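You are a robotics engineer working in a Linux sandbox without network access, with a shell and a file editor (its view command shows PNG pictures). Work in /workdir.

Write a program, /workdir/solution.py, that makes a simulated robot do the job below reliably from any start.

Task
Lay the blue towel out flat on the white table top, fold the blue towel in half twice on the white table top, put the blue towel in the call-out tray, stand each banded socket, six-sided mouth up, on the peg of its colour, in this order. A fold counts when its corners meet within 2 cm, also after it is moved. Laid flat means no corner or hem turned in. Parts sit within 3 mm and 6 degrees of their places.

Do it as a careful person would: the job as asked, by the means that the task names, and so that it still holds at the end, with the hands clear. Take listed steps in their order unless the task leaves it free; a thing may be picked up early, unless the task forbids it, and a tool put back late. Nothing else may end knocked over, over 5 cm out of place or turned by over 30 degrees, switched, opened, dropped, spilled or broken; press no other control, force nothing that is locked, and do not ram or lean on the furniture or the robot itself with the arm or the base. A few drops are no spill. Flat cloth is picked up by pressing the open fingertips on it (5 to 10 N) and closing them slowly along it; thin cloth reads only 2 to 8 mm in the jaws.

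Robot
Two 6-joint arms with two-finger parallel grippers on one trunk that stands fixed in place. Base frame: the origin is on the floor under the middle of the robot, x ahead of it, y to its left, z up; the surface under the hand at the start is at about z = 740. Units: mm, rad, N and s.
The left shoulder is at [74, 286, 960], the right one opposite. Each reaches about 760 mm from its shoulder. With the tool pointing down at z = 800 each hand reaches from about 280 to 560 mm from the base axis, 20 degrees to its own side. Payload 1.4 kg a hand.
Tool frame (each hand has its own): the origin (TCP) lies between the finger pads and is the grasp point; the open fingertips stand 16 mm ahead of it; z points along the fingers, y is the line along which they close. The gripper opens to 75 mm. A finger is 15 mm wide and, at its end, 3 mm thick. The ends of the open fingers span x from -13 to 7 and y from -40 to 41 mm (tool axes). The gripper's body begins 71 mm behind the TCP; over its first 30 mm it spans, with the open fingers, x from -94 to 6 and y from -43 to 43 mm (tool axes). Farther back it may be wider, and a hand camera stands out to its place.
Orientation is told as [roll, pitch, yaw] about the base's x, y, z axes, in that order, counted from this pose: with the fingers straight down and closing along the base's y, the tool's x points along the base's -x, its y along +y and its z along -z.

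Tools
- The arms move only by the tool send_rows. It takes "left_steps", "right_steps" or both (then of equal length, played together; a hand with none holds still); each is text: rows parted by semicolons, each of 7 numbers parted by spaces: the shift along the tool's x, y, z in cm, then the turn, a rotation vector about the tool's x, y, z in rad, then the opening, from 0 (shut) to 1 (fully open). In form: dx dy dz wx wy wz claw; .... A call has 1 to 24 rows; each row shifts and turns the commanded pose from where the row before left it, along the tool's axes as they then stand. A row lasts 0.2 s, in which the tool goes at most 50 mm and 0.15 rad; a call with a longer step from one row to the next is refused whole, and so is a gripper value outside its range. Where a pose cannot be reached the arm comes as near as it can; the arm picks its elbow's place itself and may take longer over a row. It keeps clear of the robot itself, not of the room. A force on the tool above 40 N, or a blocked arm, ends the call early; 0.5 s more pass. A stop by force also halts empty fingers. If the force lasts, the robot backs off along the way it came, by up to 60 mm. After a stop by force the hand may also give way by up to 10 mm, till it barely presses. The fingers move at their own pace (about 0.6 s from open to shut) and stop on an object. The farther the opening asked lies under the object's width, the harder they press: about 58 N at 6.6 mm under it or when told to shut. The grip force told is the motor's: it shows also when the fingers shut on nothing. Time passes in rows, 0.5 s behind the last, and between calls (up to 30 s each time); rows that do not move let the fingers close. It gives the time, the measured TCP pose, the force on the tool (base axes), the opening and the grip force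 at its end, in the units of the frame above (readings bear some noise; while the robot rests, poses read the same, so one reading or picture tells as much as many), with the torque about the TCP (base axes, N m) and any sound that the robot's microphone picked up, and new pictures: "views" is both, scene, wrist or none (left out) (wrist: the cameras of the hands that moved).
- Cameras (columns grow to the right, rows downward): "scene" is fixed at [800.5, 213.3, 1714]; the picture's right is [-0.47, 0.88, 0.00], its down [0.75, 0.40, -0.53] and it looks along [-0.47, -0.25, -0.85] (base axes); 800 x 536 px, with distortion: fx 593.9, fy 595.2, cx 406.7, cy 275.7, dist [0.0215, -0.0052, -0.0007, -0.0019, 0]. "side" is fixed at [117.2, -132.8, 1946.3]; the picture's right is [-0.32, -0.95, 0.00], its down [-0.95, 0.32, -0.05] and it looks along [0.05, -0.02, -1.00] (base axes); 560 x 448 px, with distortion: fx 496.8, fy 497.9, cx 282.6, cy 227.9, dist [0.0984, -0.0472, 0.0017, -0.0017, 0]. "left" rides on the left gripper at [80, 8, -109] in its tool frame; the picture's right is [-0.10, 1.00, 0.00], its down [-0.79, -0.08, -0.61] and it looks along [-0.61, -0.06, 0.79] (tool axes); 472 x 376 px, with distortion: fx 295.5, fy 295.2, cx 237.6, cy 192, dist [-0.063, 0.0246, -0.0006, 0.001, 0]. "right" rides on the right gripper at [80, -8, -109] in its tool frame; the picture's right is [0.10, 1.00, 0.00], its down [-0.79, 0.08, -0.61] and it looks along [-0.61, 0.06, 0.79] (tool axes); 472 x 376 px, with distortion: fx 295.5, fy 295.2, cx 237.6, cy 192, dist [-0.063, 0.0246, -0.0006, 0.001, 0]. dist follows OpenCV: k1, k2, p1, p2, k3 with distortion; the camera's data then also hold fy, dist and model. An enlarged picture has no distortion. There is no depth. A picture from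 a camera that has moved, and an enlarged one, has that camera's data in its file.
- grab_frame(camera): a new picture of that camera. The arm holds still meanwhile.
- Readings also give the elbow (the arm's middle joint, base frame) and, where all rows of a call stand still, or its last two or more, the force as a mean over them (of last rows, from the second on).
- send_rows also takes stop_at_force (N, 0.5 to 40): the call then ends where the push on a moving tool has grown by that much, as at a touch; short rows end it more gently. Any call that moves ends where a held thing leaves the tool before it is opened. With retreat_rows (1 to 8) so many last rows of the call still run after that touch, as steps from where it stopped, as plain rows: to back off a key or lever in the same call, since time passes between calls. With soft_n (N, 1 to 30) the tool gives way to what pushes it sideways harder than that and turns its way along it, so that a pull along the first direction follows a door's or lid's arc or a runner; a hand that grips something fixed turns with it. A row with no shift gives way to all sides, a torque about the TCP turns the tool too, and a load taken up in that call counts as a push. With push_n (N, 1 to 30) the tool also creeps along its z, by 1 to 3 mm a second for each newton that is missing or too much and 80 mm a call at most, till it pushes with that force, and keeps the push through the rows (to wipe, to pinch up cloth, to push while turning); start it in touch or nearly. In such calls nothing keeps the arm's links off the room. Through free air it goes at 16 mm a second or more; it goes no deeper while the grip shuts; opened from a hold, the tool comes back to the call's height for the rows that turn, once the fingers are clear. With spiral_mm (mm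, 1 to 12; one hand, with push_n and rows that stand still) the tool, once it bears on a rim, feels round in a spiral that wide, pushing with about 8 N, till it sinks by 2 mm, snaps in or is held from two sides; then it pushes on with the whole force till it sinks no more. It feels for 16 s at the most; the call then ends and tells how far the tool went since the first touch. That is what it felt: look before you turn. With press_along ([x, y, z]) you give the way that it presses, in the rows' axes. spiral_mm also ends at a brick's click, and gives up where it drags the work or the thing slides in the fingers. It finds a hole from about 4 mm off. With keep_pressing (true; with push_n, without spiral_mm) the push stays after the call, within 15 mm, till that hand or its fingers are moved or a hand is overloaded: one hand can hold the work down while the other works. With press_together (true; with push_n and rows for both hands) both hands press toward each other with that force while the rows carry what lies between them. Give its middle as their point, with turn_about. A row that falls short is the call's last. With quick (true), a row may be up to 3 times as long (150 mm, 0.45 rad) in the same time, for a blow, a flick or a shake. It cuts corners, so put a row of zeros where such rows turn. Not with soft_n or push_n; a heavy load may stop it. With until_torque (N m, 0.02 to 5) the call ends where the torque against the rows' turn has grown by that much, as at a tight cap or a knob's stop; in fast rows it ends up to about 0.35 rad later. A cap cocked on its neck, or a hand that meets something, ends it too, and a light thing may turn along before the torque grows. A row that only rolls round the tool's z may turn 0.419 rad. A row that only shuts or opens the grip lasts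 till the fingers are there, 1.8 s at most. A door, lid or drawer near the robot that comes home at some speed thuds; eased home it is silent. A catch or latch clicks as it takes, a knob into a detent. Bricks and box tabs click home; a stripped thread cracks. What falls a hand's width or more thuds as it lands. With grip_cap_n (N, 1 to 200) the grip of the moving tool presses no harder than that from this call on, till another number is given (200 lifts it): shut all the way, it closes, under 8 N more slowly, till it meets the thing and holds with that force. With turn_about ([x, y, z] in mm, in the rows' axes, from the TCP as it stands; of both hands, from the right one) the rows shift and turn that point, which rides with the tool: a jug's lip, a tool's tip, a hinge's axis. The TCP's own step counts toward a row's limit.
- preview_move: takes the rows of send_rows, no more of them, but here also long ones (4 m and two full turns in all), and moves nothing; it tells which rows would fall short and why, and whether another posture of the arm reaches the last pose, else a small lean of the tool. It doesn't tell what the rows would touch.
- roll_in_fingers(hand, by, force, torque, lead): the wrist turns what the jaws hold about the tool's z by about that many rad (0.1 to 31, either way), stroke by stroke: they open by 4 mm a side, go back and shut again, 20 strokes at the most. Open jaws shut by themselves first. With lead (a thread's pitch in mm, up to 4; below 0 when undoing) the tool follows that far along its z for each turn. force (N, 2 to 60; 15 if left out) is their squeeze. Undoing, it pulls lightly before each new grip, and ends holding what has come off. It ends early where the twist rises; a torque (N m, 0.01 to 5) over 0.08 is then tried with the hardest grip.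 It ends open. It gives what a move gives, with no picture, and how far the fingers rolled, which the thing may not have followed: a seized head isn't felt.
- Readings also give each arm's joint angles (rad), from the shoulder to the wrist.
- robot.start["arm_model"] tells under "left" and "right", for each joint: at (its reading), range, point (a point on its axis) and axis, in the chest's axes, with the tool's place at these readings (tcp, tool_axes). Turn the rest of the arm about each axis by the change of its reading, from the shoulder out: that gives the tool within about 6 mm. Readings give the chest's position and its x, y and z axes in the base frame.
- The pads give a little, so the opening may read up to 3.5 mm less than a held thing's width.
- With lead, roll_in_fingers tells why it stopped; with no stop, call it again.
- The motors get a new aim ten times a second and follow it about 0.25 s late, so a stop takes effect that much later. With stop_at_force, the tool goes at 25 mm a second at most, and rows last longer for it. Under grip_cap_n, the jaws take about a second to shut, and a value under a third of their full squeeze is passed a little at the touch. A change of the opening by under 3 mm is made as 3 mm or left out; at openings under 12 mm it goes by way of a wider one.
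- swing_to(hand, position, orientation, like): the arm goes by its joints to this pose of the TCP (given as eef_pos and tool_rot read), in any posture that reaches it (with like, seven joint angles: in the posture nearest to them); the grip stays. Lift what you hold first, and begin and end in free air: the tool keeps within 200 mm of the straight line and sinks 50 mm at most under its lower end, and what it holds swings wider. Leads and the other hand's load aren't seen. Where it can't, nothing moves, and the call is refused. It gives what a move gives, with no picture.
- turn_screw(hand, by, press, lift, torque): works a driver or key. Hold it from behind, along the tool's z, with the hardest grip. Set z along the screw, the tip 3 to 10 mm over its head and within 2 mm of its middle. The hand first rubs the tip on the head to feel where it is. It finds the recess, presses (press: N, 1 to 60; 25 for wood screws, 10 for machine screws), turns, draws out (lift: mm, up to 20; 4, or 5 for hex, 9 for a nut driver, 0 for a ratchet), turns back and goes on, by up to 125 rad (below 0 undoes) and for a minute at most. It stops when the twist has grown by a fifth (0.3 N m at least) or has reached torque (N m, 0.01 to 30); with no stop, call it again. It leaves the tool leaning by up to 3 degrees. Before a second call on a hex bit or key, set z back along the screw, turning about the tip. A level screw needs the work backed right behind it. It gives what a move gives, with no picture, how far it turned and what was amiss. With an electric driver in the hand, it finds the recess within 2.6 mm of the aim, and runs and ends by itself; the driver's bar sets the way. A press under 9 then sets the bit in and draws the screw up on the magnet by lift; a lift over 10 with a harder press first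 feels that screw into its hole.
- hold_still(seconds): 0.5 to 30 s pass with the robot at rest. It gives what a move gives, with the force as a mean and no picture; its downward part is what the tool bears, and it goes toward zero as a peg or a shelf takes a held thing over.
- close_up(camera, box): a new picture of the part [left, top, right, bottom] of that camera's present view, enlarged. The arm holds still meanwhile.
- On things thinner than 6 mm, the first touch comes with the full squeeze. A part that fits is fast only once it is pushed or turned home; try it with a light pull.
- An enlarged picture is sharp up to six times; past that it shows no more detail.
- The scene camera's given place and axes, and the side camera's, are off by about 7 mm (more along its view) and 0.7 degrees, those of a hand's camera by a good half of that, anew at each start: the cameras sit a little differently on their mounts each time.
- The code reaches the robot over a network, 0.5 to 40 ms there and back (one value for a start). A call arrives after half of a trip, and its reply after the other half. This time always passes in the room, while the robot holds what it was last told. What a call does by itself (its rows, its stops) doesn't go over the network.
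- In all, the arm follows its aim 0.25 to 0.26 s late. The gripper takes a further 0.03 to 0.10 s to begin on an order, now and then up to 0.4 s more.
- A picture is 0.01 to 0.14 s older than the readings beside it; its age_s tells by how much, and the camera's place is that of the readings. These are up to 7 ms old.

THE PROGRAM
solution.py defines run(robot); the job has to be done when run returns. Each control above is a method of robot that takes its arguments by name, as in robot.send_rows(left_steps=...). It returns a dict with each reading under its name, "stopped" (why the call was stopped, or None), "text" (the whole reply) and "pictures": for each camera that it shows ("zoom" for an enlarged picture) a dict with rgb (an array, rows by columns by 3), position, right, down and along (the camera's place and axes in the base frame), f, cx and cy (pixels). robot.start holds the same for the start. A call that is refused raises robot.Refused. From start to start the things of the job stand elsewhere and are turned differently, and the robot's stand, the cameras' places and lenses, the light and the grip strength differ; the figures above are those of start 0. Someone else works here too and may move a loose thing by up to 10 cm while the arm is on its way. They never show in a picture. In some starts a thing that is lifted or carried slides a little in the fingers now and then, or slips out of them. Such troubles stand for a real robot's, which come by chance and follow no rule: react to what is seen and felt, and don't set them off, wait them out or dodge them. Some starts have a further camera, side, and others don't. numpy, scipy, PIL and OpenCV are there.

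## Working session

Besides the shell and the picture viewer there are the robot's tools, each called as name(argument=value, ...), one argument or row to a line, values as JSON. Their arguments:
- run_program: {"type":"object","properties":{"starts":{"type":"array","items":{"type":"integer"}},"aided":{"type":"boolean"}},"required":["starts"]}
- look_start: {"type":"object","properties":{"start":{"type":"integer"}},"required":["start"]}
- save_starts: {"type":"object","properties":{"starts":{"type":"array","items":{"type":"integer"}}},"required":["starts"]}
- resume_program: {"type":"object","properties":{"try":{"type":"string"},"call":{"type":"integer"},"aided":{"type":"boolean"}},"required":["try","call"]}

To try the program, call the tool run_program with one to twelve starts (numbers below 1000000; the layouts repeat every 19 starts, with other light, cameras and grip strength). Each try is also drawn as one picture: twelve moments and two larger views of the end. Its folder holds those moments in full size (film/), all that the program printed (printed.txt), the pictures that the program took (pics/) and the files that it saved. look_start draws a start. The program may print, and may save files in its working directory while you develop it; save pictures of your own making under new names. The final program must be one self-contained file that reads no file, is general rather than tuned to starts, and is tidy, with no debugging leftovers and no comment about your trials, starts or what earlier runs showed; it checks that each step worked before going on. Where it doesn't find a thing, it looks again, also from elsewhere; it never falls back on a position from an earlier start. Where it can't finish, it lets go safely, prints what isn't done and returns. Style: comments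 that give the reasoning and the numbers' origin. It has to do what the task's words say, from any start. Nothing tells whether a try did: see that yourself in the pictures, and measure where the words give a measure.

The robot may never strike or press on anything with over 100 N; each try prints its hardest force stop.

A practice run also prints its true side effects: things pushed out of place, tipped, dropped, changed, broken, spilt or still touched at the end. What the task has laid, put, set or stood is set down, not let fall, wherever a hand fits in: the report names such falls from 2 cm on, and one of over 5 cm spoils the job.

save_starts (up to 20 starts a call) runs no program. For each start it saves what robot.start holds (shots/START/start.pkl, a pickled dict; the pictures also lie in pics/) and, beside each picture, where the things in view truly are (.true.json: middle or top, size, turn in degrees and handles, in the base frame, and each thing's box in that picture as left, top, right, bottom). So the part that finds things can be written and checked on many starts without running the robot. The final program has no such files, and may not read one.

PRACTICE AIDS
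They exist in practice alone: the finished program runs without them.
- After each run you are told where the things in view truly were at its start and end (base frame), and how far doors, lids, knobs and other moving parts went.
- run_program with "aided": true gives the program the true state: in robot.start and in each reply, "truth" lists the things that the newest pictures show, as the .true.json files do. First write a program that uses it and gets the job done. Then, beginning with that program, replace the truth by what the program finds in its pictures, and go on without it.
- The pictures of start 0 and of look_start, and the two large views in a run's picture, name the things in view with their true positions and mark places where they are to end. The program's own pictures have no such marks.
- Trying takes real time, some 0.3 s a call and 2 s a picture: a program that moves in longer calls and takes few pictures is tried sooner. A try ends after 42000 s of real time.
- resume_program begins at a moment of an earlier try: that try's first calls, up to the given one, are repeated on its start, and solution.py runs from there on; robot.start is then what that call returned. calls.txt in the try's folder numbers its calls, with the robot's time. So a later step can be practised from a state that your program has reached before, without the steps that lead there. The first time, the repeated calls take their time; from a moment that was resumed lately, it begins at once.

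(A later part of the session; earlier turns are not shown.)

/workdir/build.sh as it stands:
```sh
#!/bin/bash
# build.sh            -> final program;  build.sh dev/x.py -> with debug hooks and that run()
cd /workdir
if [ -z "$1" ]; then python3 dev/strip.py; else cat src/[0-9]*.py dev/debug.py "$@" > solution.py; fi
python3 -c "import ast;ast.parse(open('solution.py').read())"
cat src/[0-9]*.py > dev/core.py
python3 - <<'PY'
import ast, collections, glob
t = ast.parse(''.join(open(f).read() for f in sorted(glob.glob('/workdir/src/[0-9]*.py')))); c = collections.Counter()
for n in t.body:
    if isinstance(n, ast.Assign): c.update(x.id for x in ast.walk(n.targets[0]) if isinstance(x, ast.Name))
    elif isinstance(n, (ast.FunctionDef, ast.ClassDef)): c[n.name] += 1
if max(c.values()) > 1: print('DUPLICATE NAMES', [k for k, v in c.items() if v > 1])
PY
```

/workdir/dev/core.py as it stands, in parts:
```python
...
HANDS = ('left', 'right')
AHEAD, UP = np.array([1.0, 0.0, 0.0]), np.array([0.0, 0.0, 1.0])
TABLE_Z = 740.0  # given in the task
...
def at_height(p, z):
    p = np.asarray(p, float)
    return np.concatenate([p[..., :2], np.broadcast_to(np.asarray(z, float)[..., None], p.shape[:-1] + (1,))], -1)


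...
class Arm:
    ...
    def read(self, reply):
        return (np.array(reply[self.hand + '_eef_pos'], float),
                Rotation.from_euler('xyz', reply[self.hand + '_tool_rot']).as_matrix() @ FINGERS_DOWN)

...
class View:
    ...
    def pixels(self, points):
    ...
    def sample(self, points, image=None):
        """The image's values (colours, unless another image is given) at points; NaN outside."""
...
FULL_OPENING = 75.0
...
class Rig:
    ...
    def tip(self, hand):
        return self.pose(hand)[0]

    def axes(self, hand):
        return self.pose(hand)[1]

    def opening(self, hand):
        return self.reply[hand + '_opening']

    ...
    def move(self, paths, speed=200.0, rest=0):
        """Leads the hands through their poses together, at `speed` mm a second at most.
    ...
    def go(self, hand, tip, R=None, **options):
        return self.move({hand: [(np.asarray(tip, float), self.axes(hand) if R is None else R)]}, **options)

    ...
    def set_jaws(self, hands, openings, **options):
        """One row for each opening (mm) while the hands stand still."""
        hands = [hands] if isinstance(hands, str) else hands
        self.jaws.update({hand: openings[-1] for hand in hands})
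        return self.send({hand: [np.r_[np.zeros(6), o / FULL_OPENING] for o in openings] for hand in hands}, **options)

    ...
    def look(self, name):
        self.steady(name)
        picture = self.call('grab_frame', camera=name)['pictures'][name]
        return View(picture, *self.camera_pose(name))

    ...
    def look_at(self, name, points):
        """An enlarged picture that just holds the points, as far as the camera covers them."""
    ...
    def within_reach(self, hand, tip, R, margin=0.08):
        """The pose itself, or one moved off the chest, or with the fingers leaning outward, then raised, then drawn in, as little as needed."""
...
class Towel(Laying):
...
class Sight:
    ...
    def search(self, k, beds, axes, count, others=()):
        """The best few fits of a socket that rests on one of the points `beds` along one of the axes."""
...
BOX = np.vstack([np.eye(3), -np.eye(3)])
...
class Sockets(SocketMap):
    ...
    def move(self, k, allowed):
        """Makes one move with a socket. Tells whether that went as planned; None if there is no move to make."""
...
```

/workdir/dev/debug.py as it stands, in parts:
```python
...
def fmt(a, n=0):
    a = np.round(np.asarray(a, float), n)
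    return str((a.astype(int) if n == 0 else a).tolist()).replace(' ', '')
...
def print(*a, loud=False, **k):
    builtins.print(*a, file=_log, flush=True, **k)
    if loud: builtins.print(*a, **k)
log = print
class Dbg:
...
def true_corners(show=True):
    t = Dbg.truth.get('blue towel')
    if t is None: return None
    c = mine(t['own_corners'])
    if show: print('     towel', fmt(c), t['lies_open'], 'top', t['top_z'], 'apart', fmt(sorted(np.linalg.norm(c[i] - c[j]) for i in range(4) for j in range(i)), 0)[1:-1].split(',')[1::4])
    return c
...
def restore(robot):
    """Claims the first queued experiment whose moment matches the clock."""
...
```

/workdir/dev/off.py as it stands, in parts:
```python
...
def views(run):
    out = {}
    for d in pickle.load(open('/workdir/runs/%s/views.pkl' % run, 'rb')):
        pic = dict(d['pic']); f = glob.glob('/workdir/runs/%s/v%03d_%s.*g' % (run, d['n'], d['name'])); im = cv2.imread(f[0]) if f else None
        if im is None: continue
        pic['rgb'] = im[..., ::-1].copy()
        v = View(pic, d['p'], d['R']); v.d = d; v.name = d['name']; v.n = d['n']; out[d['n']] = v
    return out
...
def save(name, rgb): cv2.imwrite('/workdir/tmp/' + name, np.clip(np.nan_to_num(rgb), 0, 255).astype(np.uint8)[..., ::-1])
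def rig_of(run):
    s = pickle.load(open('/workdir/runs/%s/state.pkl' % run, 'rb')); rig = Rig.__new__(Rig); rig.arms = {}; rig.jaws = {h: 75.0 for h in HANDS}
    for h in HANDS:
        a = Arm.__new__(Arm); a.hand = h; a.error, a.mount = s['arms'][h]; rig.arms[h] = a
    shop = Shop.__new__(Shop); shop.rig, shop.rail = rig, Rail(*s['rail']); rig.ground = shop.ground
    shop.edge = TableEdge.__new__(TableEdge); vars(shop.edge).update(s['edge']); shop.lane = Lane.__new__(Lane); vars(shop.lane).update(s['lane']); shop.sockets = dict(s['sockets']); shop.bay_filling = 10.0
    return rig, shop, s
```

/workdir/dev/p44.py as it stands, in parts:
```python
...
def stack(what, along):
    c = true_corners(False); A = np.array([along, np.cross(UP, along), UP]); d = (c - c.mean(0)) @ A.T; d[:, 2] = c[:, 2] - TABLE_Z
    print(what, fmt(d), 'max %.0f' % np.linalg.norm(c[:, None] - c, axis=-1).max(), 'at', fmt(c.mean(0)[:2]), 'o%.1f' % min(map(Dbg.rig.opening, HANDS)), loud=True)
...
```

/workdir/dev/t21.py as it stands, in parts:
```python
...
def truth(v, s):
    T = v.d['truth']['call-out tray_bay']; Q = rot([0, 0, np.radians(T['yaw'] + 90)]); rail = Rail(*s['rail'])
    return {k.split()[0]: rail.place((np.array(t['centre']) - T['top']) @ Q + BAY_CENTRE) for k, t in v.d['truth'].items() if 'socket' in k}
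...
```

View /workdir/tmp/a.png

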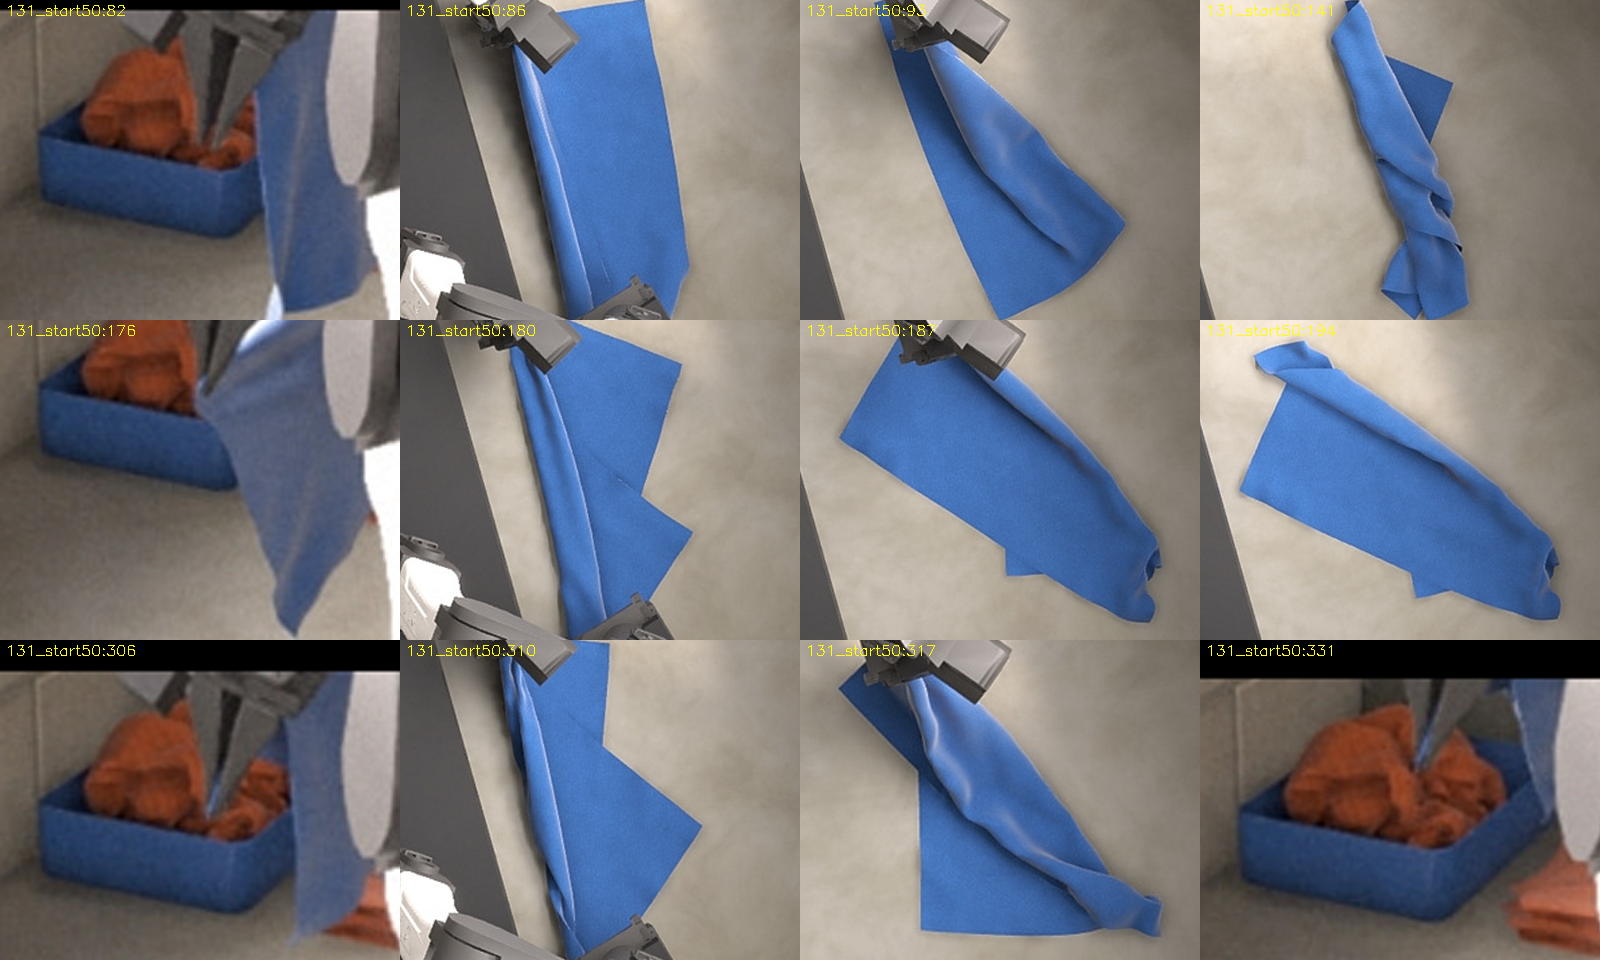

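```bash
cd /workdir/dev; cat > r2.py <<'EOF'
"""A-rounds: grip offsets from true corners, side corners' depth under the diagonal, evidence, outcome"""
import sys, glob, re, numpy as np
rows = []
for run in sys.argv[1:]:
  for d in sorted(glob.glob('/workdir/runs/%s_start*' % run)):
    try: L = open(d + '/log.txt').read().split('\n')
    except OSError: continue
    cur = None; tips = {}; op = {}; n = 0; prev = '-'
    for i, l in enumerate(L):
        if l.startswith('  #'):
            n = int(l.split()[0][1:])
            for h, p, o in re.findall(r'([lr]) (\[[-\d,]+\]) F\S+ o([\d.]+)', l): tips[h] = np.array(eval(p), float); op[h] = float(o)
        if l.startswith('lowest') and cur is None: cur = dict(name=d.split('/')[-1].replace('_start', ':'), n=n, ev=[], spans=[], prev=prev, tw=-1)
        if cur is None: continue
        if l.startswith('lowest'): cur['tw'] += 1
        if l.startswith('span') and l.split()[1] != 'None' and L[i + 1].startswith('     towel'):
            c = np.array(eval(L[i + 1].split()[1]), float)
            if not cur['spans']:
                a, b = (int(np.linalg.norm(c - tips[h], axis=1).argmin()) for h in 'lr')
                cur['off'] = [np.linalg.norm(c[k] - tips[h]) for k, h in ((a, 'l'), (b, 'r'))]; cur['ab'] = (a, b); cur['op'] = op['r']
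                cur['deep'] = [tips['l'][2] - c[k, 2] for k in (3 - a, a ^ 1)]
            cur['spans'].append(round(float(l.split()[1]))); cur['ev'].append('s%d' % cur['spans'][-1])
        if l.startswith('hem ends'): cur['ev'].append('%.2f' % max([0] + [float(x) for x in re.findall(r'\] ([\d.]+)', l)]))
        if l.startswith('flat?'):
            cur['area'] = float(l.split()[5]); rows.append(cur); prev = 'k' if cur['ev'] and cur['ev'][-1][0] != 's' else 'x'; cur = None
for r in rows:
    if 'off' in r: print('%s#%d %s t%d c%d%d off%3.0f,%3.0f o%.1f B%3.0f D%3.0f' % (r['name'], r['n'], r['prev'], r['tw'], *r['ab'], *r['off'], r['op'], *r['deep']), ' '.join(r['ev']), '>%.0f' % (100 * r['area']), 'OK' if r['area'] > .5 and r['ev'][-1][0] == 's' else '')
    else: print('%s#%d none' % (r['name'], r['n']))
EOF
python3 r2.py 124 131
```

```text
124:19#127 - t0 c20 off 23, 27 o3.4 B174 D 67 s358 0.00 0.83 s344 >63 OK
124:20#106 - t0 c02 off 46, 22 o3.3 B196 D128 s418 0.00 0.93 s368 >64 OK
124:25#177 - t0 c12 off 76, 66 o2.5 B 20 D102 s312 0.00 >34 
124:25#231 k t0 c20 off 38, 66 o1.9 B166 D222 s397 0.83 s389 >67 OK
124:27#239 - t0 c30 off 99, 63 o3.5 B 11 D 83 s292 0.00 >48 
124:27#282 k t0 c02 off 22, 24 o2.1 B199 D157 s462 0.52 0.81 s386 >59 OK
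124:29#83 - t0 c20 off 31, 27 o2.0 B215 D164 s393 0.88 s380 >62 OK
124:30#75 - t0 c02 off 51, 25 o2.1 B198 D169 s494 0.49 0.74 s378 >66 OK
124:30#167 x t0 c02 off 36, 66 o1.8 B 95 D203 s436 0.00 0.00 >37 
124:30#219 k t0 c02 off 37, 50 o1.8 B 71 D197 s438 0.00 0.00 >36 
124:30#269 k t0 c02 off 42, 16 o2.1 B 92 D182 s452 0.00 0.00 >32 
124:30#317 k t0 c02 off 38, 15 o2.4 B 70 D189 s445 0.00 0.00 >33 
124:30#366 k t0 c02 off 43, 55 o2.1 B 96 D199 s427 0.00 0.00 >37 
124:30#417 k t0 c02 off 32, 41 o2.1 B105 D186 s428 0.00 0.00 >35 
124:30#468 k t0 c02 off 22, 72 o2.1 B111 D242 s414 0.00 0.00 >48 
124:30#515 k t0 c20 off  7, 35 o2.1 B127 D225 s451 0.92 s369 >69 OK
124:32#81 none
124:32#163 x t0 c30 off107, 21 o2.7 B  9 D159 s344 0.00 0.00 >32 
124:32#212 k t0 c20 off 29, 22 o2.8 B 60 D 87 s404 0.00 0.00 >29 
124:32#260 k t0 c02 off 26, 40 o1.8 B173 D147 s447 0.94 s382 >63 OK
124:33#78 - t0 c02 off 43, 67 o3.1 B170 D 94 s351 0.00 1.00 s362 >57 OK
124:34#90 - t0 c02 off 34, 60 o2.0 B167 D150 s423 0.68 0.72 s380 >29 
124:34#153 x t0 c02 off 33, 18 o2.3 B182 D206 s469 0.69 0.00 >44 
124:35#106 - t0 c02 off 52, 96 o2.2 B135 D184 s394 0.00 0.90 s364 >32 
124:35#168 x t0 c13 off 35, 50 o1.2 B145 D171 s501 0.58 0.76 s411 >33 
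124:35#238 x t0 c30 off 11, 30 o2.2 B 12 D154 s355 0.00 0.89 s430 0.56 0.00 >45 
124:35#312 none
124:35#347 x t0 c20 off 33, 82 o1.0 B245 D139 s427 0.88 s389 >41 
124:35#405 none
124:35#487 x t1 c13 off 18, 33 o3.0 B 92 D235 s444 0.00 0.96 s395 >73 OK
124:35#819 x t0 c31 off 25, 27 o2.2 B169 D209 s465 0.89 s385 >71 OK
124:35#1050 x t0 c20 off 49, 96 o2.0 B 98 D208 s428 0.00 0.00 >37 
124:35#1097 k t0 c02 off 27, 44 o2.0 B 33 D191 s434 0.00 0.00 >42 
124:35#1144 k t0 c20 off 45, 38 o2.2 B188 D177 s418 0.63 0.89 s369 >62 OK
124:36#111 - t0 c13 off 36, 31 o2.4 B179 D105 s400 0.97 s391 >56 OK
124:37#79 - t0 c13 off 12, 59 o3.0 B 55 D194 s387 0.00 0.00 >33 
124:37#128 none
124:37#209 x t0 c31 off 25, 37 o3.0 B235 D126 s431 0.99 s390 >56 OK
124:37#381 none
124:37#417 x t0 c13 off 26, 21 o2.4 B167 D204 s478 0.28 0.88 s377 >67 OK
124:37#815 x t0 c02 off 43, 37 o2.2 B188 D167 s460 0.37 0.87 s382 >63 OK
124:37#1112 x t0 c20 off 75, 16 o3.0 B -2 D114 s384 0.00 0.00 >38 
124:37#1160 k t0 c02 off 16, 61 o2.4 B113 D217 s432 0.00 0.81 s394 >62 OK
131:40#85 - t0 c13 off 33, 83 o1.5 B156 D186 s424 0.00 0.67 s389 >24 
131:40#174 x t0 c21 off  9,163 o2.2 B157 D-23 s285 0.96 s386 >38 
131:40#243 x t0 c20 off 29, 19 o2.2 B167 D200 s454 0.83 s371 >72 OK
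131:42#83 - t0 c02 off 41, 74 o2.5 B159 D192 s462 0.23 0.78 s379 >72 OK
131:47#104 - t0 c13 off 20, 79 o1.9 B193 D127 s371 0.00 0.75 s391 >28 
131:47#174 x t0 c03 off 25,103 o2.2 B 99 D244 s377 0.00 s379 >44 
131:50#74 - t0 c12 off 52, 65 o2.2 B 64 D153 s420 0.66 0.95 s491 0.76 0.96 s404 >27 
131:50#166 x t0 c02 off 14, 51 o2.3 B165 D236 s437 0.76 0.41 >54 
131:50#216 k t1 c20 off 18, 51 o1.6 B217 D164 s459 0.67 0.63 s367 >37 
131:50#298 x t0 c20 off 15, 19 o1.6 B193 D113 s446 0.76 0.91 s371 >31 
131:50#361 x t0 c02 off 23, 48 o1.6 B155 D176 s457 0.80 0.55 s387 >27 
131:50#434 none
131:50#475 x t0 c31 off 36, 95 o2.3 B 94 D179 s339 0.00 0.00 >28 
131:50#524 k t0 c13 off 35, 37 o2.3 B183 D 97 s417 0.75 0.00 >35 
131:50#575 k t0 c31 off 20, 26 o2.2 B192 D 71 s374 0.00 0.00 >27 
131:57#116 - t0 c20 off 27, 37 o5.7 B187 D125 s368 0.00 0.74 s380 >51 OK
131:57#338 x t0 c03 off 66, 31 o2.1 B 12 D 63 s379 0.00 0.00 >44 
131:57#391 k t2 c30 off130, 30 o2.5 B 16 D142 s223 0.00 >30 
131:57#474 k t0 c13 off 16, 98 o3.4 B 52 D223 s239 0.00 >36 
131:57#515 k t1 c31 off 32, 51 o2.1 B 91 D225 s377 0.00 0.00 >52 
131:57#582 none
131:57#620 x t0 c02 off 16, 26 o2.1 B207 D201 s467 0.95 s390 >69 OK
131:60#89 - t0 c20 off 26,126 o2.5 B250 D 99 s364 0.99 s381 >62 OK
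131:66#84 - t1 c13 off 38, 56 o2.1 B114 D182 s379 0.00 0.89 >37 
131:66#152 k t0 c31 off 23, 46 o2.6 B 16 D181 s410 0.00 0.00 >42 
131:66#210 k t0 c13 off 24, 39 o3.1 B139 D113 s405 0.00 0.93 s372 >48 
131:66#274 x t0 c13 off 26, 26 o2.1 B181 D227 s449 0.84 s377 >69 OK
131:71#78 none
131:71#163 x t0 c20 off 36, 46 o2.4 B214 D104 s411 0.83 s366 >61 OK
131:72#91 - t0 c02 off 38, 74 o1.9 B160 D202 s438 0.00 0.75 s383 >71 OK
131:81#89 - t0 c20 off 28, 98 o2.7 B245 D147 s334 0.97 s368 >57 OK
131:81#205 x t2 c01 off 57, 32 o2.7 B124 D 20 s244 0.00 >26 
131:81#284 k t1 c31 off 32, 38 o2.7 B169 D212 s377 0.88 s352 >68 OK
131:83#95 none
131:83#172 x t0 c02 off 60, 21 o2.2 B187 D198 s419 0.00 0.29 >44 
131:83#220 k t0 c20 off 27, 26 o2.0 B208 D143 s394 0.50 0.88 s374 >61 OK
131:83#486 x t2 c20 off 22, 26 o1.4 B222 D145 s458 0.59 0.88 s390 >63 OK
131:89#84 - t0 c02 off 22, 44 o3.6 B168 D182 s409 0.38 0.84 s368 >61 OK
```

```bash
cd /workdir/dev; cat > c3.py <<'EOF'
"""c3.py RUN:n ... : for the A-round after call n: the hang (scene) and the next side view"""
from off import *
out = []
for a in sys.argv[1:]:
    run, n = a.split(':'); run = run.replace('/', '_start'); V = views(run); n = int(n)
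    k = min(j for j, v in V.items() if j > n and v.name == 'scene'); v = V[k]
    m = (v.d['poses']['left'][0] + v.d['poses']['right'][0]) / 2 - 100 * UP; u = v.pixels(m); h = 300 * v.focal[0] / np.linalg.norm(m - v.p); s = 200 / h
    im = cv2.warpAffine(v.rgb, np.array([[s, 0, 200 - s * u[0]], [0, s, 140 - s * u[1]]]), (400, 280), flags=cv2.INTER_CUBIC)
    cv2.putText(im, a, (5, 15), 0, .5, (255, 255, 0), 1)
    v = V[min(j for j, v in V.items() if j > k and v.name == 'side')]
    m = (v.d['poses']['left'][0] + v.d['poses']['right'][0]) / 2; y, x = np.meshgrid(np.arange(-200, 200) * 1.5, np.arange(-60, 220) * 1.5)
    top = np.nan_to_num(v.sample(at_height(m, 745) + np.stack([x, y, 0 * x], -1))).astype(np.uint8)
    for j, c in enumerate(v.d['corners']): cv2.putText(top, str(j), (int((c[1] - m[1]) / 1.5 + 196), int((c[0] - m[0]) / 1.5 + 64)), 0, .5, (255, 60, 0), 2)
    out.append(np.vstack([im, top]))
while len(out) % 4: out.append(out[0] * 0)
save('a.png', np.vstack([np.hstack(out[k:k + 4]) for k in range(0, len(out), 4)]))
EOF
python3 c3.py 124/30:269 124/30:417 131/66:152 131/66:84 131/57:515 124/37:79 124/35:1097 131/57:620
```

```text
(no output)
```

View /workdir/tmp/a.png

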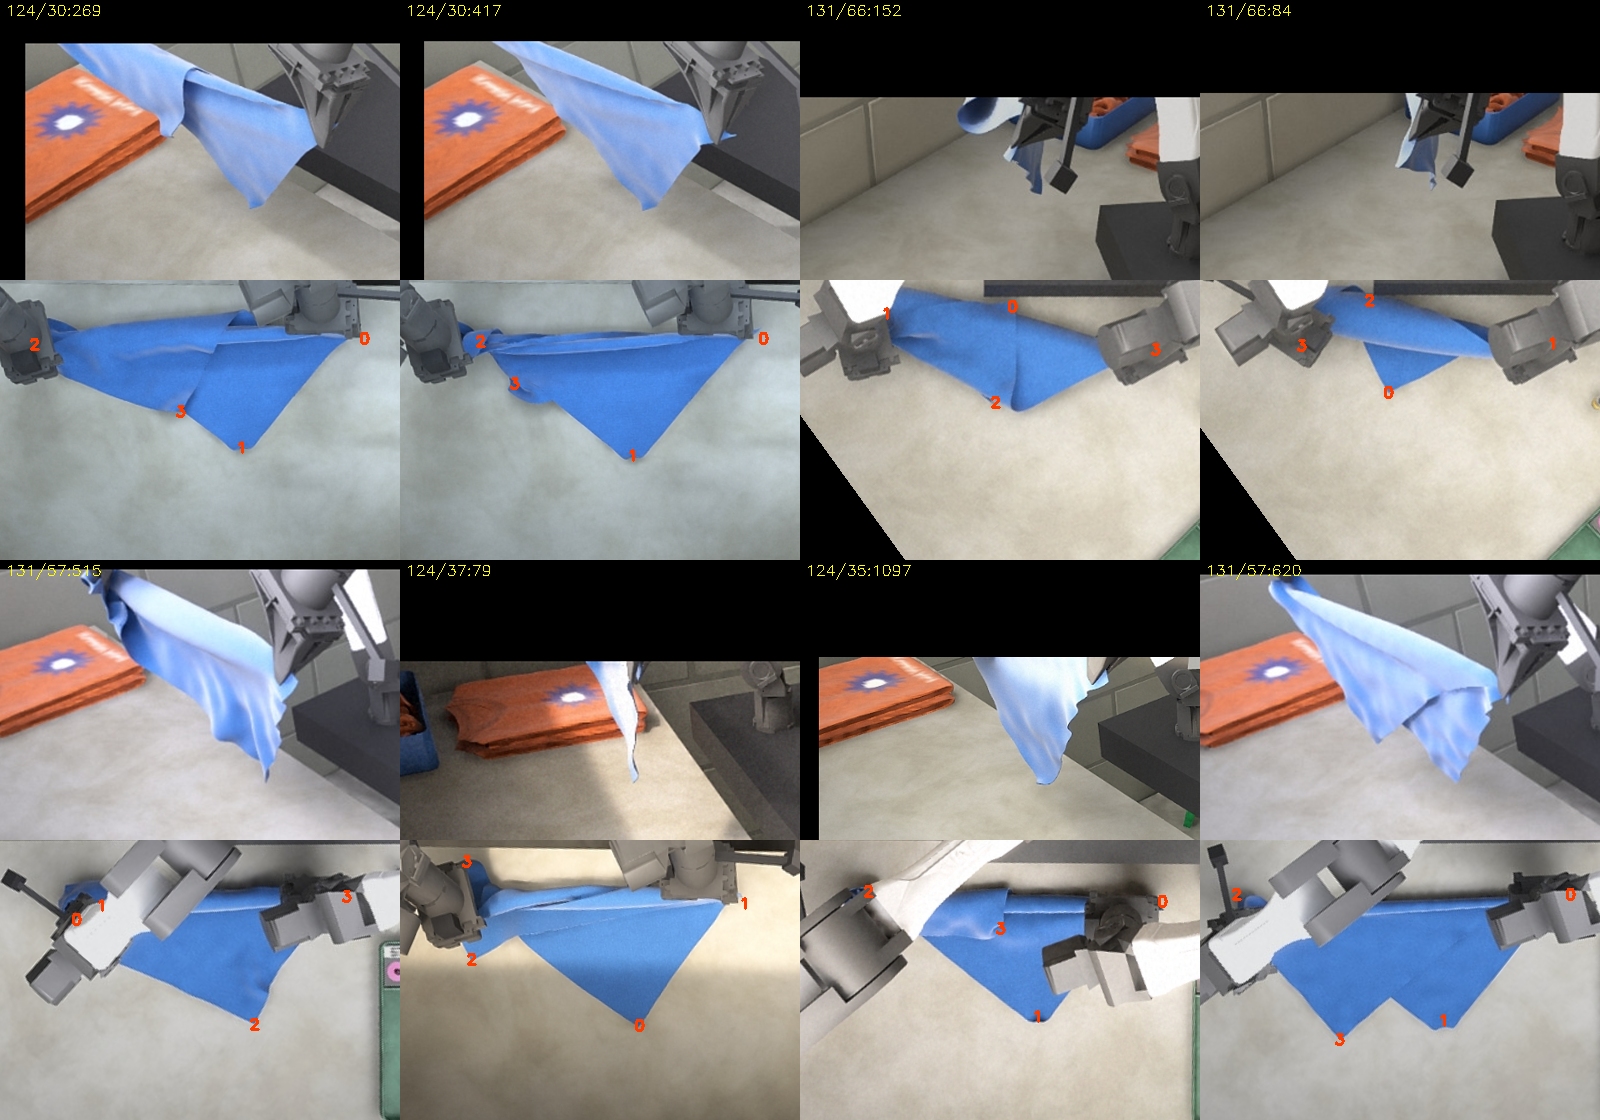

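```bash
cd /workdir/dev; cat > r3.py <<'EOF'
"""inward lays: true corners in lane coordinates (out) before, hanging, over, down and after"""
import sys, glob, re, pickle, numpy as np
for run in sys.argv[1:]:
  for d in sorted(glob.glob('/workdir/runs/%s_start*' % run)):
    L = open(d + '/log.txt').read().split('\n'); lane = pickle.load(open(d + '/state.pkl', 'rb'))['lane']; A = np.array([lane['out'], lane['side'], [0, 0, 1]])
    loc = lambda p: (np.array(p, float) - lane['origin']) @ A.T; f = lambda a: ','.join('%.0f' % v for v in a)
    cur = None; tips = {}; op = {}; n = 0
    for i, l in enumerate(L):
        if l.startswith('  #'):
            n = int(l.split()[0][1:])
            for h, p, o in re.findall(r'([lr]) (\[[-\d,]+\]) F\S+ o([\d.]+)', l): tips[h] = loc(eval(p)); op[h] = float(o)
        m = re.search(r'towel (\[\[\S+\]\])', l)
        if m: c = loc(eval(m.group(1)))
        if l.startswith('survey at'): sv = int(l.split()[2])
        if l.startswith('near hem'): before = c
        if l.startswith('LAY inward') and l.split()[2] != 'None':
            a, b = (int(np.linalg.norm(c - tips[h], axis=1).argmin()) for h in 'lr'); order = [a, b, b ^ 1, a ^ 1]
            cur = '%s#%d d%d bef %s | grip %s o%.1f,%.1f drop %s' % (d.split('start')[1], sv, lane['depth'], f(before[order, 0]), f([np.linalg.norm(c[k] - tips[h]) for k, h in ((a, 'l'), (b, 'r'))]), op['l'], op['r'], f(tips['l'][2] - c[order[2:], 2]))
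        if cur and l.startswith('SNAP'): cur += ' | %s %s' % (l.split()[1][0], f(c[order, 0] - tips['l'][0]))
        if cur and l.startswith('flat?'): print(cur, '| end', f(c[order, 0]), l.split()[3], l.split()[7], sv); cur = None
EOF
python3 r3.py 131
```

```text
40#293 d414 bef 68,100,272,280 | grip 27,23 o2.2,2.2 drop 239,233 | o -12,-6,231,227 | d -17,-12,221,218 | end 38,39,332,332 [-9,-1,-4,1] [0,0,1,5] 336
40#378 d414 bef 102,104,247,247 | grip 27,23 o2.2,2.2 drop 240,235 | o -11,-1,230,229 | d -15,-12,225,211 | end 39,38,333,309 [-9,-1,-8,22] [4,2,3,4] 421
40#463 d414 bef 98,101,258,250 | grip 23,20 o2.2,2.2 drop 238,235 | o -9,-5,227,223 | d -18,-8,219,216 | end 33,36,328,328 [-9,3,-6,3] [1,1,0,2] 508
40#551 d414 bef 97,101,247,245 | grip 28,22 o2.2,2.2 drop 237,233 | o -9,3,228,227 | d -16,-5,215,211 | end 38,38,333,331 [-8,-1,-9,6] [2,3,3,2] 594
40#632 d414 bef 94,105,259,244 | grip 23,20 o2.2,2.2 drop 236,235 | o -9,-2,232,225 | d -16,-11,222,208 | end 36,37,330,300 [-9,2,-8,28] [2,1,1,3] 677
42#140 d414 bef 110,101,266,205 | grip 25,23 o2.1,2.3 drop 224,233 | o -10,5,225,230 | d -14,1,216,221 | end 43,72,346,326 [6,26,-9,-8] [13,11,11,2] 195
42#239 d414 bef 101,135,250,234 | grip 21,26 o2.3,2.1 drop 227,220 | o -4,13,228,222 | d -13,15,218,215 | end 29,71,329,324 [-10,19,-8,0] [2,16,3,2] 284
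42#416 d414 bef 103,133,256,242 | grip 27,17 o2.9,2.1 drop 225,228 | o -2,11,222,230 | d -12,11,212,216 | end 7,122,360,244 [2,31,-11,40] [4,20,4,6] 468
42#561 d414 bef 105,134,258,240 | grip 24,18 o2.5,2.1 drop 229,229 | o 4,3,230,228 | d -9,6,220,217 | end 36,69,348,333 [-1,4,-15,4] [1,13,2,2] 606
57#158 d414 bef 157,168,274,266 | grip 28,20 o2.1,2.1 drop 231,245 | o -14,1,233,225 | d -17,-2,221,214 | end 28,47,339,299 [-1,0,-1,21] [2,2,5,2] 188
57#212 d414 bef 104,127,251,245 | grip 24,30 o2.3,2.3 drop 216,230 | o -0,11,209,223 | d -16,-4,195,213 | end 36,36,325,329 [1,8,0,3] [1,9,2,4] 251
57#656 d414 bef 73,98,266,309 | grip 27,22 o2.1,2.3 drop 236,232 | o 15,17,26,16 | d 2,4,13,3 | end 41,44,291,312 [3,29,3,23] [13,1,5,3] 684
60#152 d364 bef 116,93,247,273 | grip 37,21 o2.5,2.3 drop 231,227 | o -8,-6,225,230 | d -19,-12,210,221 | end 6,-1,293,299 [-1,0,3,4] [0,2,2,3] 181
66#309 d359 bef 55,109,285,255 | grip 26,14 o2.1,1.8 drop 198,232 | o -4,5,204,234 | d -16,-2,188,217 | end 2,24,292,297 [2,8,2,1] [1,16,5,2] 338
66#403 d359 bef 116,130,248,260 | grip 28,27 o2.3,2.1 drop 234,226 | o -9,8,229,217 | d -14,6,216,210 | end 3,23,300,289 [-5,3,3,6] [1,13,0,13] 441
71#226 d414 bef 94,85,240,220 | grip 29,24 o2.2,2.2 drop 238,238 | o -12,-4,221,224 | d -18,-18,214,204 | end 38,25,319,323 [0,1,6,9] [1,2,1,1] 256
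72#133 d414 bef 91,116,250,186 | grip 20,21 o2.2,2.2 drop 233,238 | o -20,-3,224,226 | d -18,-8,223,218 | end 43,40,332,329 [-4,1,5,-2] [11,2,6,2] 163
72#189 d414 bef 91,107,250,233 | grip 21,20 o2.2,2.6 drop 234,229 | o -5,-3,229,222 | d -14,-5,221,214 | end 32,37,333,327 [-4,-1,-3,-1] [1,2,3,2] 219
81#125 d324 bef 117,182,241,229 | grip 33,13 o2.1,6.2 drop 180,216 | o -14,4,130,135 | d -15,4,117,124 | end -20,56,200,152 [7,84,1,104] [13,9,1,5] 154
81#389 d324 bef 72,106,234,254 | grip 28,16 o2.2,2.2 drop 238,214 | o 1,-0,223,221 | d 2,-3,213,213 | end 10,12,290,292 [2,2,1,2] [0,12,6,14] 418
83#261 d359 bef 180,95,259,225 | grip 24,24 o2.2,2.2 drop 235,243 | o -5,-12,217,227 | d -2,-14,215,216 | end 18,-3,281,293 [-1,4,4,0] [16,2,12,4] 290
83#316 d359 bef 122,116,244,268 | grip 34,23 o2.2,2.2 drop 235,231 | o -0,2,225,221 | d -17,1,217,211 | end -0,-21,219,280 [13,35,1,17] [4,4,5,13] 343
83#416 d359 bef 170,154,281,273 | grip 42,26 o2.2,2.2 drop 238,201 | o -15,11,227,192 | d -34,-3,215,153 | end -19,12,288,226 [1,1,6,33] [4,13,3,11] 445
83#562 d359 bef 152,97,247,254 | grip 16,25 o2.5,2.2 drop 227,225 | o -11,-9,209,167 | d -15,-16,203,159 | end 2,-6,268,176 [-3,11,-1,7] [85,5,15,5] 591
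83#639 d359 bef 141,91,253,237 | grip 45,33 o2.2,2.2 drop 233,197 | o 31,-13,221,190 | d 20,-19,211,185 | end 40,-6,276,258 [3,16,4,38] [3,5,12,2] 666
89#126 d364 bef 129,117,243,245 | grip 32,28 o2.3,2.3 drop 233,244 | o -18,-9,221,223 | d -22,-20,215,229 | end -1,-10,280,293 [-3,5,7,1] [1,2,5,1] 155
89#179 d364 bef 112,137,232,262 | grip 38,38 o2.3,2.6 drop 220,243 | o -4,-21,203,233 | d -2,-20,186,226 | end 123,1,190,330 [1,53,-1,41] [4,3,6,3] 206
89#254 d364 bef 118,157,264,237 | grip 26,43 o2.3,2.3 drop 216,222 | o 11,-21,195,209 | d 2,-14,185,204 | end 24,9,192,276 [1,75,-1,25] [0,9,4,7] 281
```

```bash
cd /workdir/dev; cat > c4.py <<'EOF'
"""c4.py cols RUN/START:n ... : top views in the lane's frame (robot at the top), with the true corners"""
from off import *
out = []; cols = int(sys.argv[1]); C = {}
for a in sys.argv[2:]:
    run, n = a.split(':'); run = run.replace('/', '_start'); V = C[run] = C.get(run) or views(run); v = V[int(n)]
    lane = pickle.load(open('/workdir/runs/%s/state.pkl' % run, 'rb'))['lane']; k = 600 * cols / 1600
    s, o = np.meshgrid(540 - np.arange(1600 // cols) * k, np.arange(int(1120 / cols)) * k - 50)
    top = np.nan_to_num(v.sample(lane['origin'] + o[..., None] * lane['out'] + s[..., None] * lane['side'])).astype(np.uint8)
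    for j, c in enumerate(v.d['corners']): q = c - lane['origin']; cv2.putText(top, '%d' % j, (int((540 - q @ lane['side']) / k) - 4, int((q @ lane['out'] + 50) / k) + 4), 0, .4, (255, 60, 0), 1)
    cv2.putText(top, a, (5, 15), 0, .5, (255, 255, 0), 1); out.append(top)
while len(out) % cols: out.append(out[0] * 0)
save('a.png', np.vstack([np.hstack(out[k:k + cols]) for k in range(0, len(out), cols)]))
EOF
python3 c4.py 4 131/83:290 131/83:316 131/83:343 131/83:416 131/83:445 131/83:639 131/83:666 131/89:155 131/89:179 131/89:206 131/89:254 131/89:281
```

```text
(no output)
```

View /workdir/tmp/a.png

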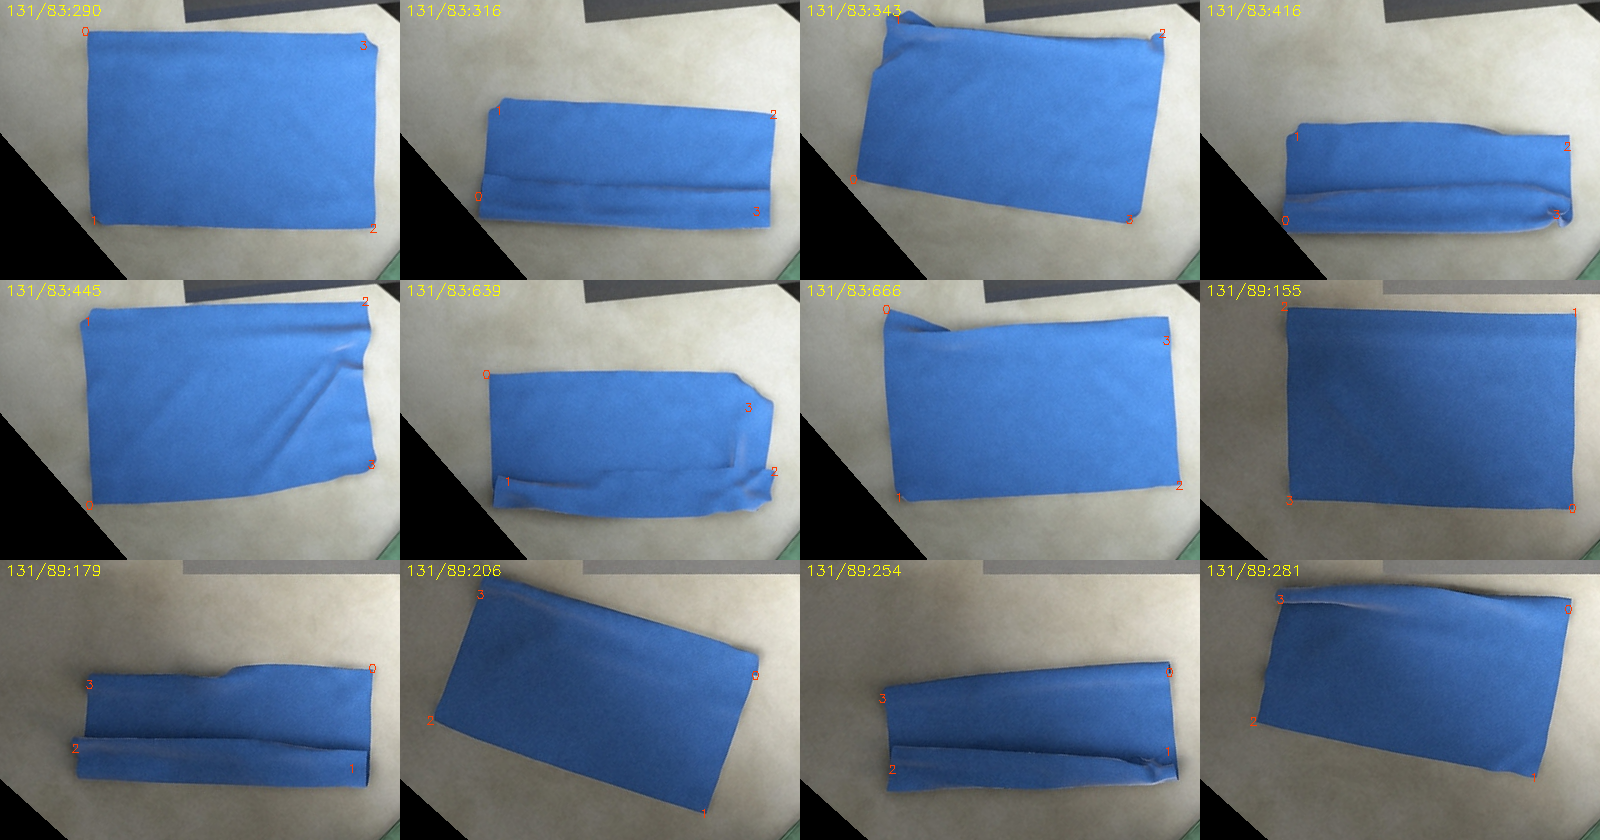

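```bash
cd /workdir/runs; for a in "89 188 206" "89 273 281" "83 335 343" "60 173 181"; do set -- $a; echo "== $1"; awk -v a=$2 -v b=$3 '/^  #/{n=substr($1,2)+0} n>=a && n<b && /^  #/' 131_start$1/log.txt | cut -c1-125; done; echo; grep -n "LAY" 124_start34/log.txt | tail -2; tail -22 124_start34/log.txt | cut -c1-150
```

```text
== 89
  #188 t374 r3 l [341,-220,756] F[1,-1,0] o47.5 g0 | r [352,-615,756] F[0,1,2] o47.9 g0 
  #189 t374 r1 l [342,-222,749] F[-6,10,4] o47.5 g0 | r [351,-612,748] F[0,-1,1] o47.9 g0 
  #190 t377 r8 l [342,-224,748] F[0,1,8] o47.5 g0 
  #191 t379 r8 r [351,-611,743] F[2,-4,10] o47.9 g0 
  #192 t397 r11 l [345,-232,748] F[1,-2,10] o2.3 g52 | r [351,-608,743] F[-1,2,9] o3.0 g11 
  #193 t398 r2 l [342,-224,755] F[3,-5,0] o2.3 g52 | r [352,-610,760] F[4,-5,-1] o2.6 g11 
  #194 t400 r10 l [342,-227,1049] F[4,-8,4] o2.3 g52 | r [342,-607,1046] F[4,-4,2] o2.6 g11 
  #196 t406 r24 l [289,-227,792] F[-4,10,1] o2.0 g52 | r [290,-613,791] F[2,-3,-1] o2.6 g11 
  #198 t407 r4 l [300,-225,753] F[-3,4,4] o2.0 g52 | r [300,-609,754] F[0,0,3] o2.6 g11 
  #200 t409 r8 l [300,-226,751] F[-2,5,6] o2.0 g52 | r [301,-607,746] F[1,-3,6] o2.6 g11 
  #201 t413 r16 l [256,-228,754] F[6,-4,6] o55.4 g0 | r [239,-618,749] F[2,3,8] o55.4 g0 
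  #202 t414 r3 l [258,-218,798] F[-2,7,0] o56.1 g0 | r [254,-619,803] F[0,1,-2] o55.8 g0 
  #203 t420 r24 l [253,522,920] F[4,4,1] o74.9 g0 | r [3,-619,922] F[-1,-3,-1] o74.9 g0 
  #204 t422 r10 l [-97,573,940] F[2,-5,-2] o74.9 g0 | r [-98,-574,944] F[-2,-5,2] o74.9 g0 
== 89
  #273 t570 r4 l [299,-227,751] F[3,-8,4] o2.3 g52 | r [301,-609,752] F[1,-2,1] o2.3 g52 
  #275 t572 r8 l [299,-228,751] F[-3,3,5] o2.3 g52 | r [300,-608,747] F[1,0,7] o2.3 g52 
  #276 t576 r16 l [239,-230,754] F[3,-3,7] o56.1 g0 | r [238,-619,750] F[3,1,7] o55.8 g0 
  #277 t577 r3 l [253,-216,800] F[-2,5,-1] o56.4 g0 | r [254,-621,804] F[-1,1,-2] o56.1 g0 
  #278 t582 r24 l [252,522,924] F[3,3,1] o74.9 g0 | r [5,-618,919] F[1,1,0] o74.9 g0 
  #279 t584 r10 l [-97,575,943] F[4,-4,-2] o74.9 g0 | r [-98,-573,943] F[3,4,-2] o74.9 g0 
== 83
  #335 t654 r4 l [296,-198,752] F[3,-6,0] o2.2 g47 | r [261,-565,752] F[0,-1,3] o2.2 g54 
  #337 t656 r8 l [297,-201,748] F[-2,3,5] o2.2 g47 | r [261,-564,745] F[-1,0,6] o2.2 g54 
  #338 t660 r16 l [239,-197,751] F[2,-2,7] o56.0 g0 | r [198,-565,748] F[3,-1,8] o55.7 g0 
  #339 t661 r3 l [249,-186,796] F[-1,2,-2] o56.3 g0 | r [212,-572,803] F[0,-1,-4] o56.0 g0 
  #340 t667 r24 l [246,520,920] F[2,2,1] o75.0 g0 | r [0,-599,917] F[0,2,-1] o75.0 g0 
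  #341 t669 r10 l [-93,574,937] F[3,-4,-2] o75.0 g0 | r [-98,-572,940] F[-3,-5,1] o75.0 g0 
== 60
  #173 t328 r4 l [298,-202,751] F[1,-5,0] o2.3 g57 | r [258,-595,753] F[0,1,3] o2.3 g57 
  #175 t330 r8 l [298,-203,749] F[1,-1,6] o2.3 g57 | r [259,-595,746] F[0,1,4] o2.3 g57 
  #176 t333 r16 l [239,-196,752] F[3,-7,6] o56.0 g0 | r [196,-597,746] F[3,0,6] o55.9 g0 
  #177 t335 r3 l [253,-187,804] F[-4,10,0] o56.2 g0 | r [212,-604,801] F[-1,1,-2] o56.0 g0 
  #178 t340 r24 l [240,518,925] F[3,3,1] o75.0 g0 | r [-7,-606,918] F[0,-5,1] o75.0 g0 
  #179 t342 r10 l [-98,572,944] F[3,-4,-2] o75.0 g0 | r [-99,-571,939] F[-3,-5,1] o75.0 g0 

180:LAY outward None
230:LAY outward None
     towel [[289,-404,1059],[410,-229,973],[346,2,1087],[345,-182,903]] 0.2 top 1188.0 apart ['230', '412']
  #218 t426 r24 l [376,-19,858] F[4,-4,0] o15.5 g51 | r [379,-414,856] F[4,0,0] o2.1 g53 
  #219 t428 r7 l [244,-20,765] F[0,1,2] o15.5 g50 | r [237,-420,763] F[2,-1,-1] o2.1 g53 
survey at 221 2
     towel [[179,-424,756],[401,-278,746],[245,-11,750],[477,-187,746]] 0.47 top 848.0 apart ['266', '418']
hem ends 
  #222 t430 r9 l [211,-25,1029] F[-1,2,0] o15.3 g51 | r [209,-393,1032] F[0,2,-2] o2.1 g53 
  #223 t435 r18 l [346,-26,845] F[0,0,1] o15.5 g51 | r [515,-345,764] F[-8,0,1] o2.1 g53 
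  #224 t436 r2 r [515,-345,764] F[1,0,-1] o47.7 g0 
  #225 t437 r3 r [515,-346,812] F[-2,1,-2] o47.7 g0 
  #226 t442 r20 r [52,-561,950] F[1,-4,1] o74.8 g0 
survey at 228 2
     towel [[471,-374,741],[420,-159,742],[338,-25,827],[319,-164,747]] 0.29 top 931.0 apart ['162', '384']
hem ends 
  #229 t444 r6 l [266,-8,758] F[1,-2,0] o15.3 g51 
  #230 t445 r2 l [265,-7,757] F[2,-3,-1] o48.4 g0 
  #231 t446 r3 l [265,-7,806] F[0,0,-3] o48.4 g0 
LAY outward None
  #232 t452 r24 l [185,489,936] F[2,2,1] o75.0 g0 
  #233 t453 r6 l [53,558,951] F[0,-4,-3] o75.0 g0 
Not done: the towel is not folded in the tray, and the sockets are not on their pegs (the towel was not found).
RES end t453 cpu 80 wall 1652
```

```bash
cd /workdir/dev; cat q.py; cat > p47.py <<'EOF'
def see(t, what):
    rig = t.rig; c = rig.tip('left')
    rig.look('left')
    rig.look_at('scene', c + 90 * BOX)
    print(what, Dbg.n, fmt(c), 'lean %.2f' % np.arccos(-rig.axes('left')[2, 2]), 'o%.1f' % rig.opening('left'), 'top', Dbg.truth['blue towel']['top_z'], fmt(true_corners(False)), loud=True)
@guarded
def run(robot):
    rig, shop, q = restore(robot); t = Towel(shop); lane = shop.lane
    see(t, 'wiped')
    if q['mode'] == 'old':
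        rig.move({hand: [(rig.tip(hand) + by, rig.axes(hand)) for by in (20 * UP, 60 * UP + 20 * lane.out)] for hand in HANDS}, speed=120)
    else:
        rig.move({hand: [(rig.tip(hand) + by, rig.axes(hand)) for by in (-25 * rig.axes(hand)[:, 2], -70 * rig.axes(hand)[:, 2] + 20 * lane.out)] for hand in HANDS}, speed=120)
    see(t, 'lifted')
    rig.jaws['left'] = FULL_OPENING
    for z in (130, 230):
        rig.go('left', *rig.within_reach('left', at_height(rig.tip('left'), TABLE_Z + z), rig.axes('left')), speed=240, rest=1)
        see(t, 'up')
    rig.set_jaws('left', [0] * 3); see(t, 'shut')
EOF
cd ..; ./build.sh dev/p47.py; cd dev; mkdir -p ../tmp/queue; python3 q.py 131_start89 371 "mode='old'"; ls ../tmp/queue | grep -v done
```

```text
"""q.py RUN CALL "k=v,..." ... : queue experiments"""
import sys, pickle, time
for i, a in enumerate(sys.argv[3:] or ['']):
    pickle.dump(dict(run=sys.argv[1], call=int(sys.argv[2]), **eval('dict(%s)' % a)), open('/workdir/tmp/queue/%.3f_%d.pkl' % (time.time(), i), 'wb'))
1798977624.761_0.pkl
```

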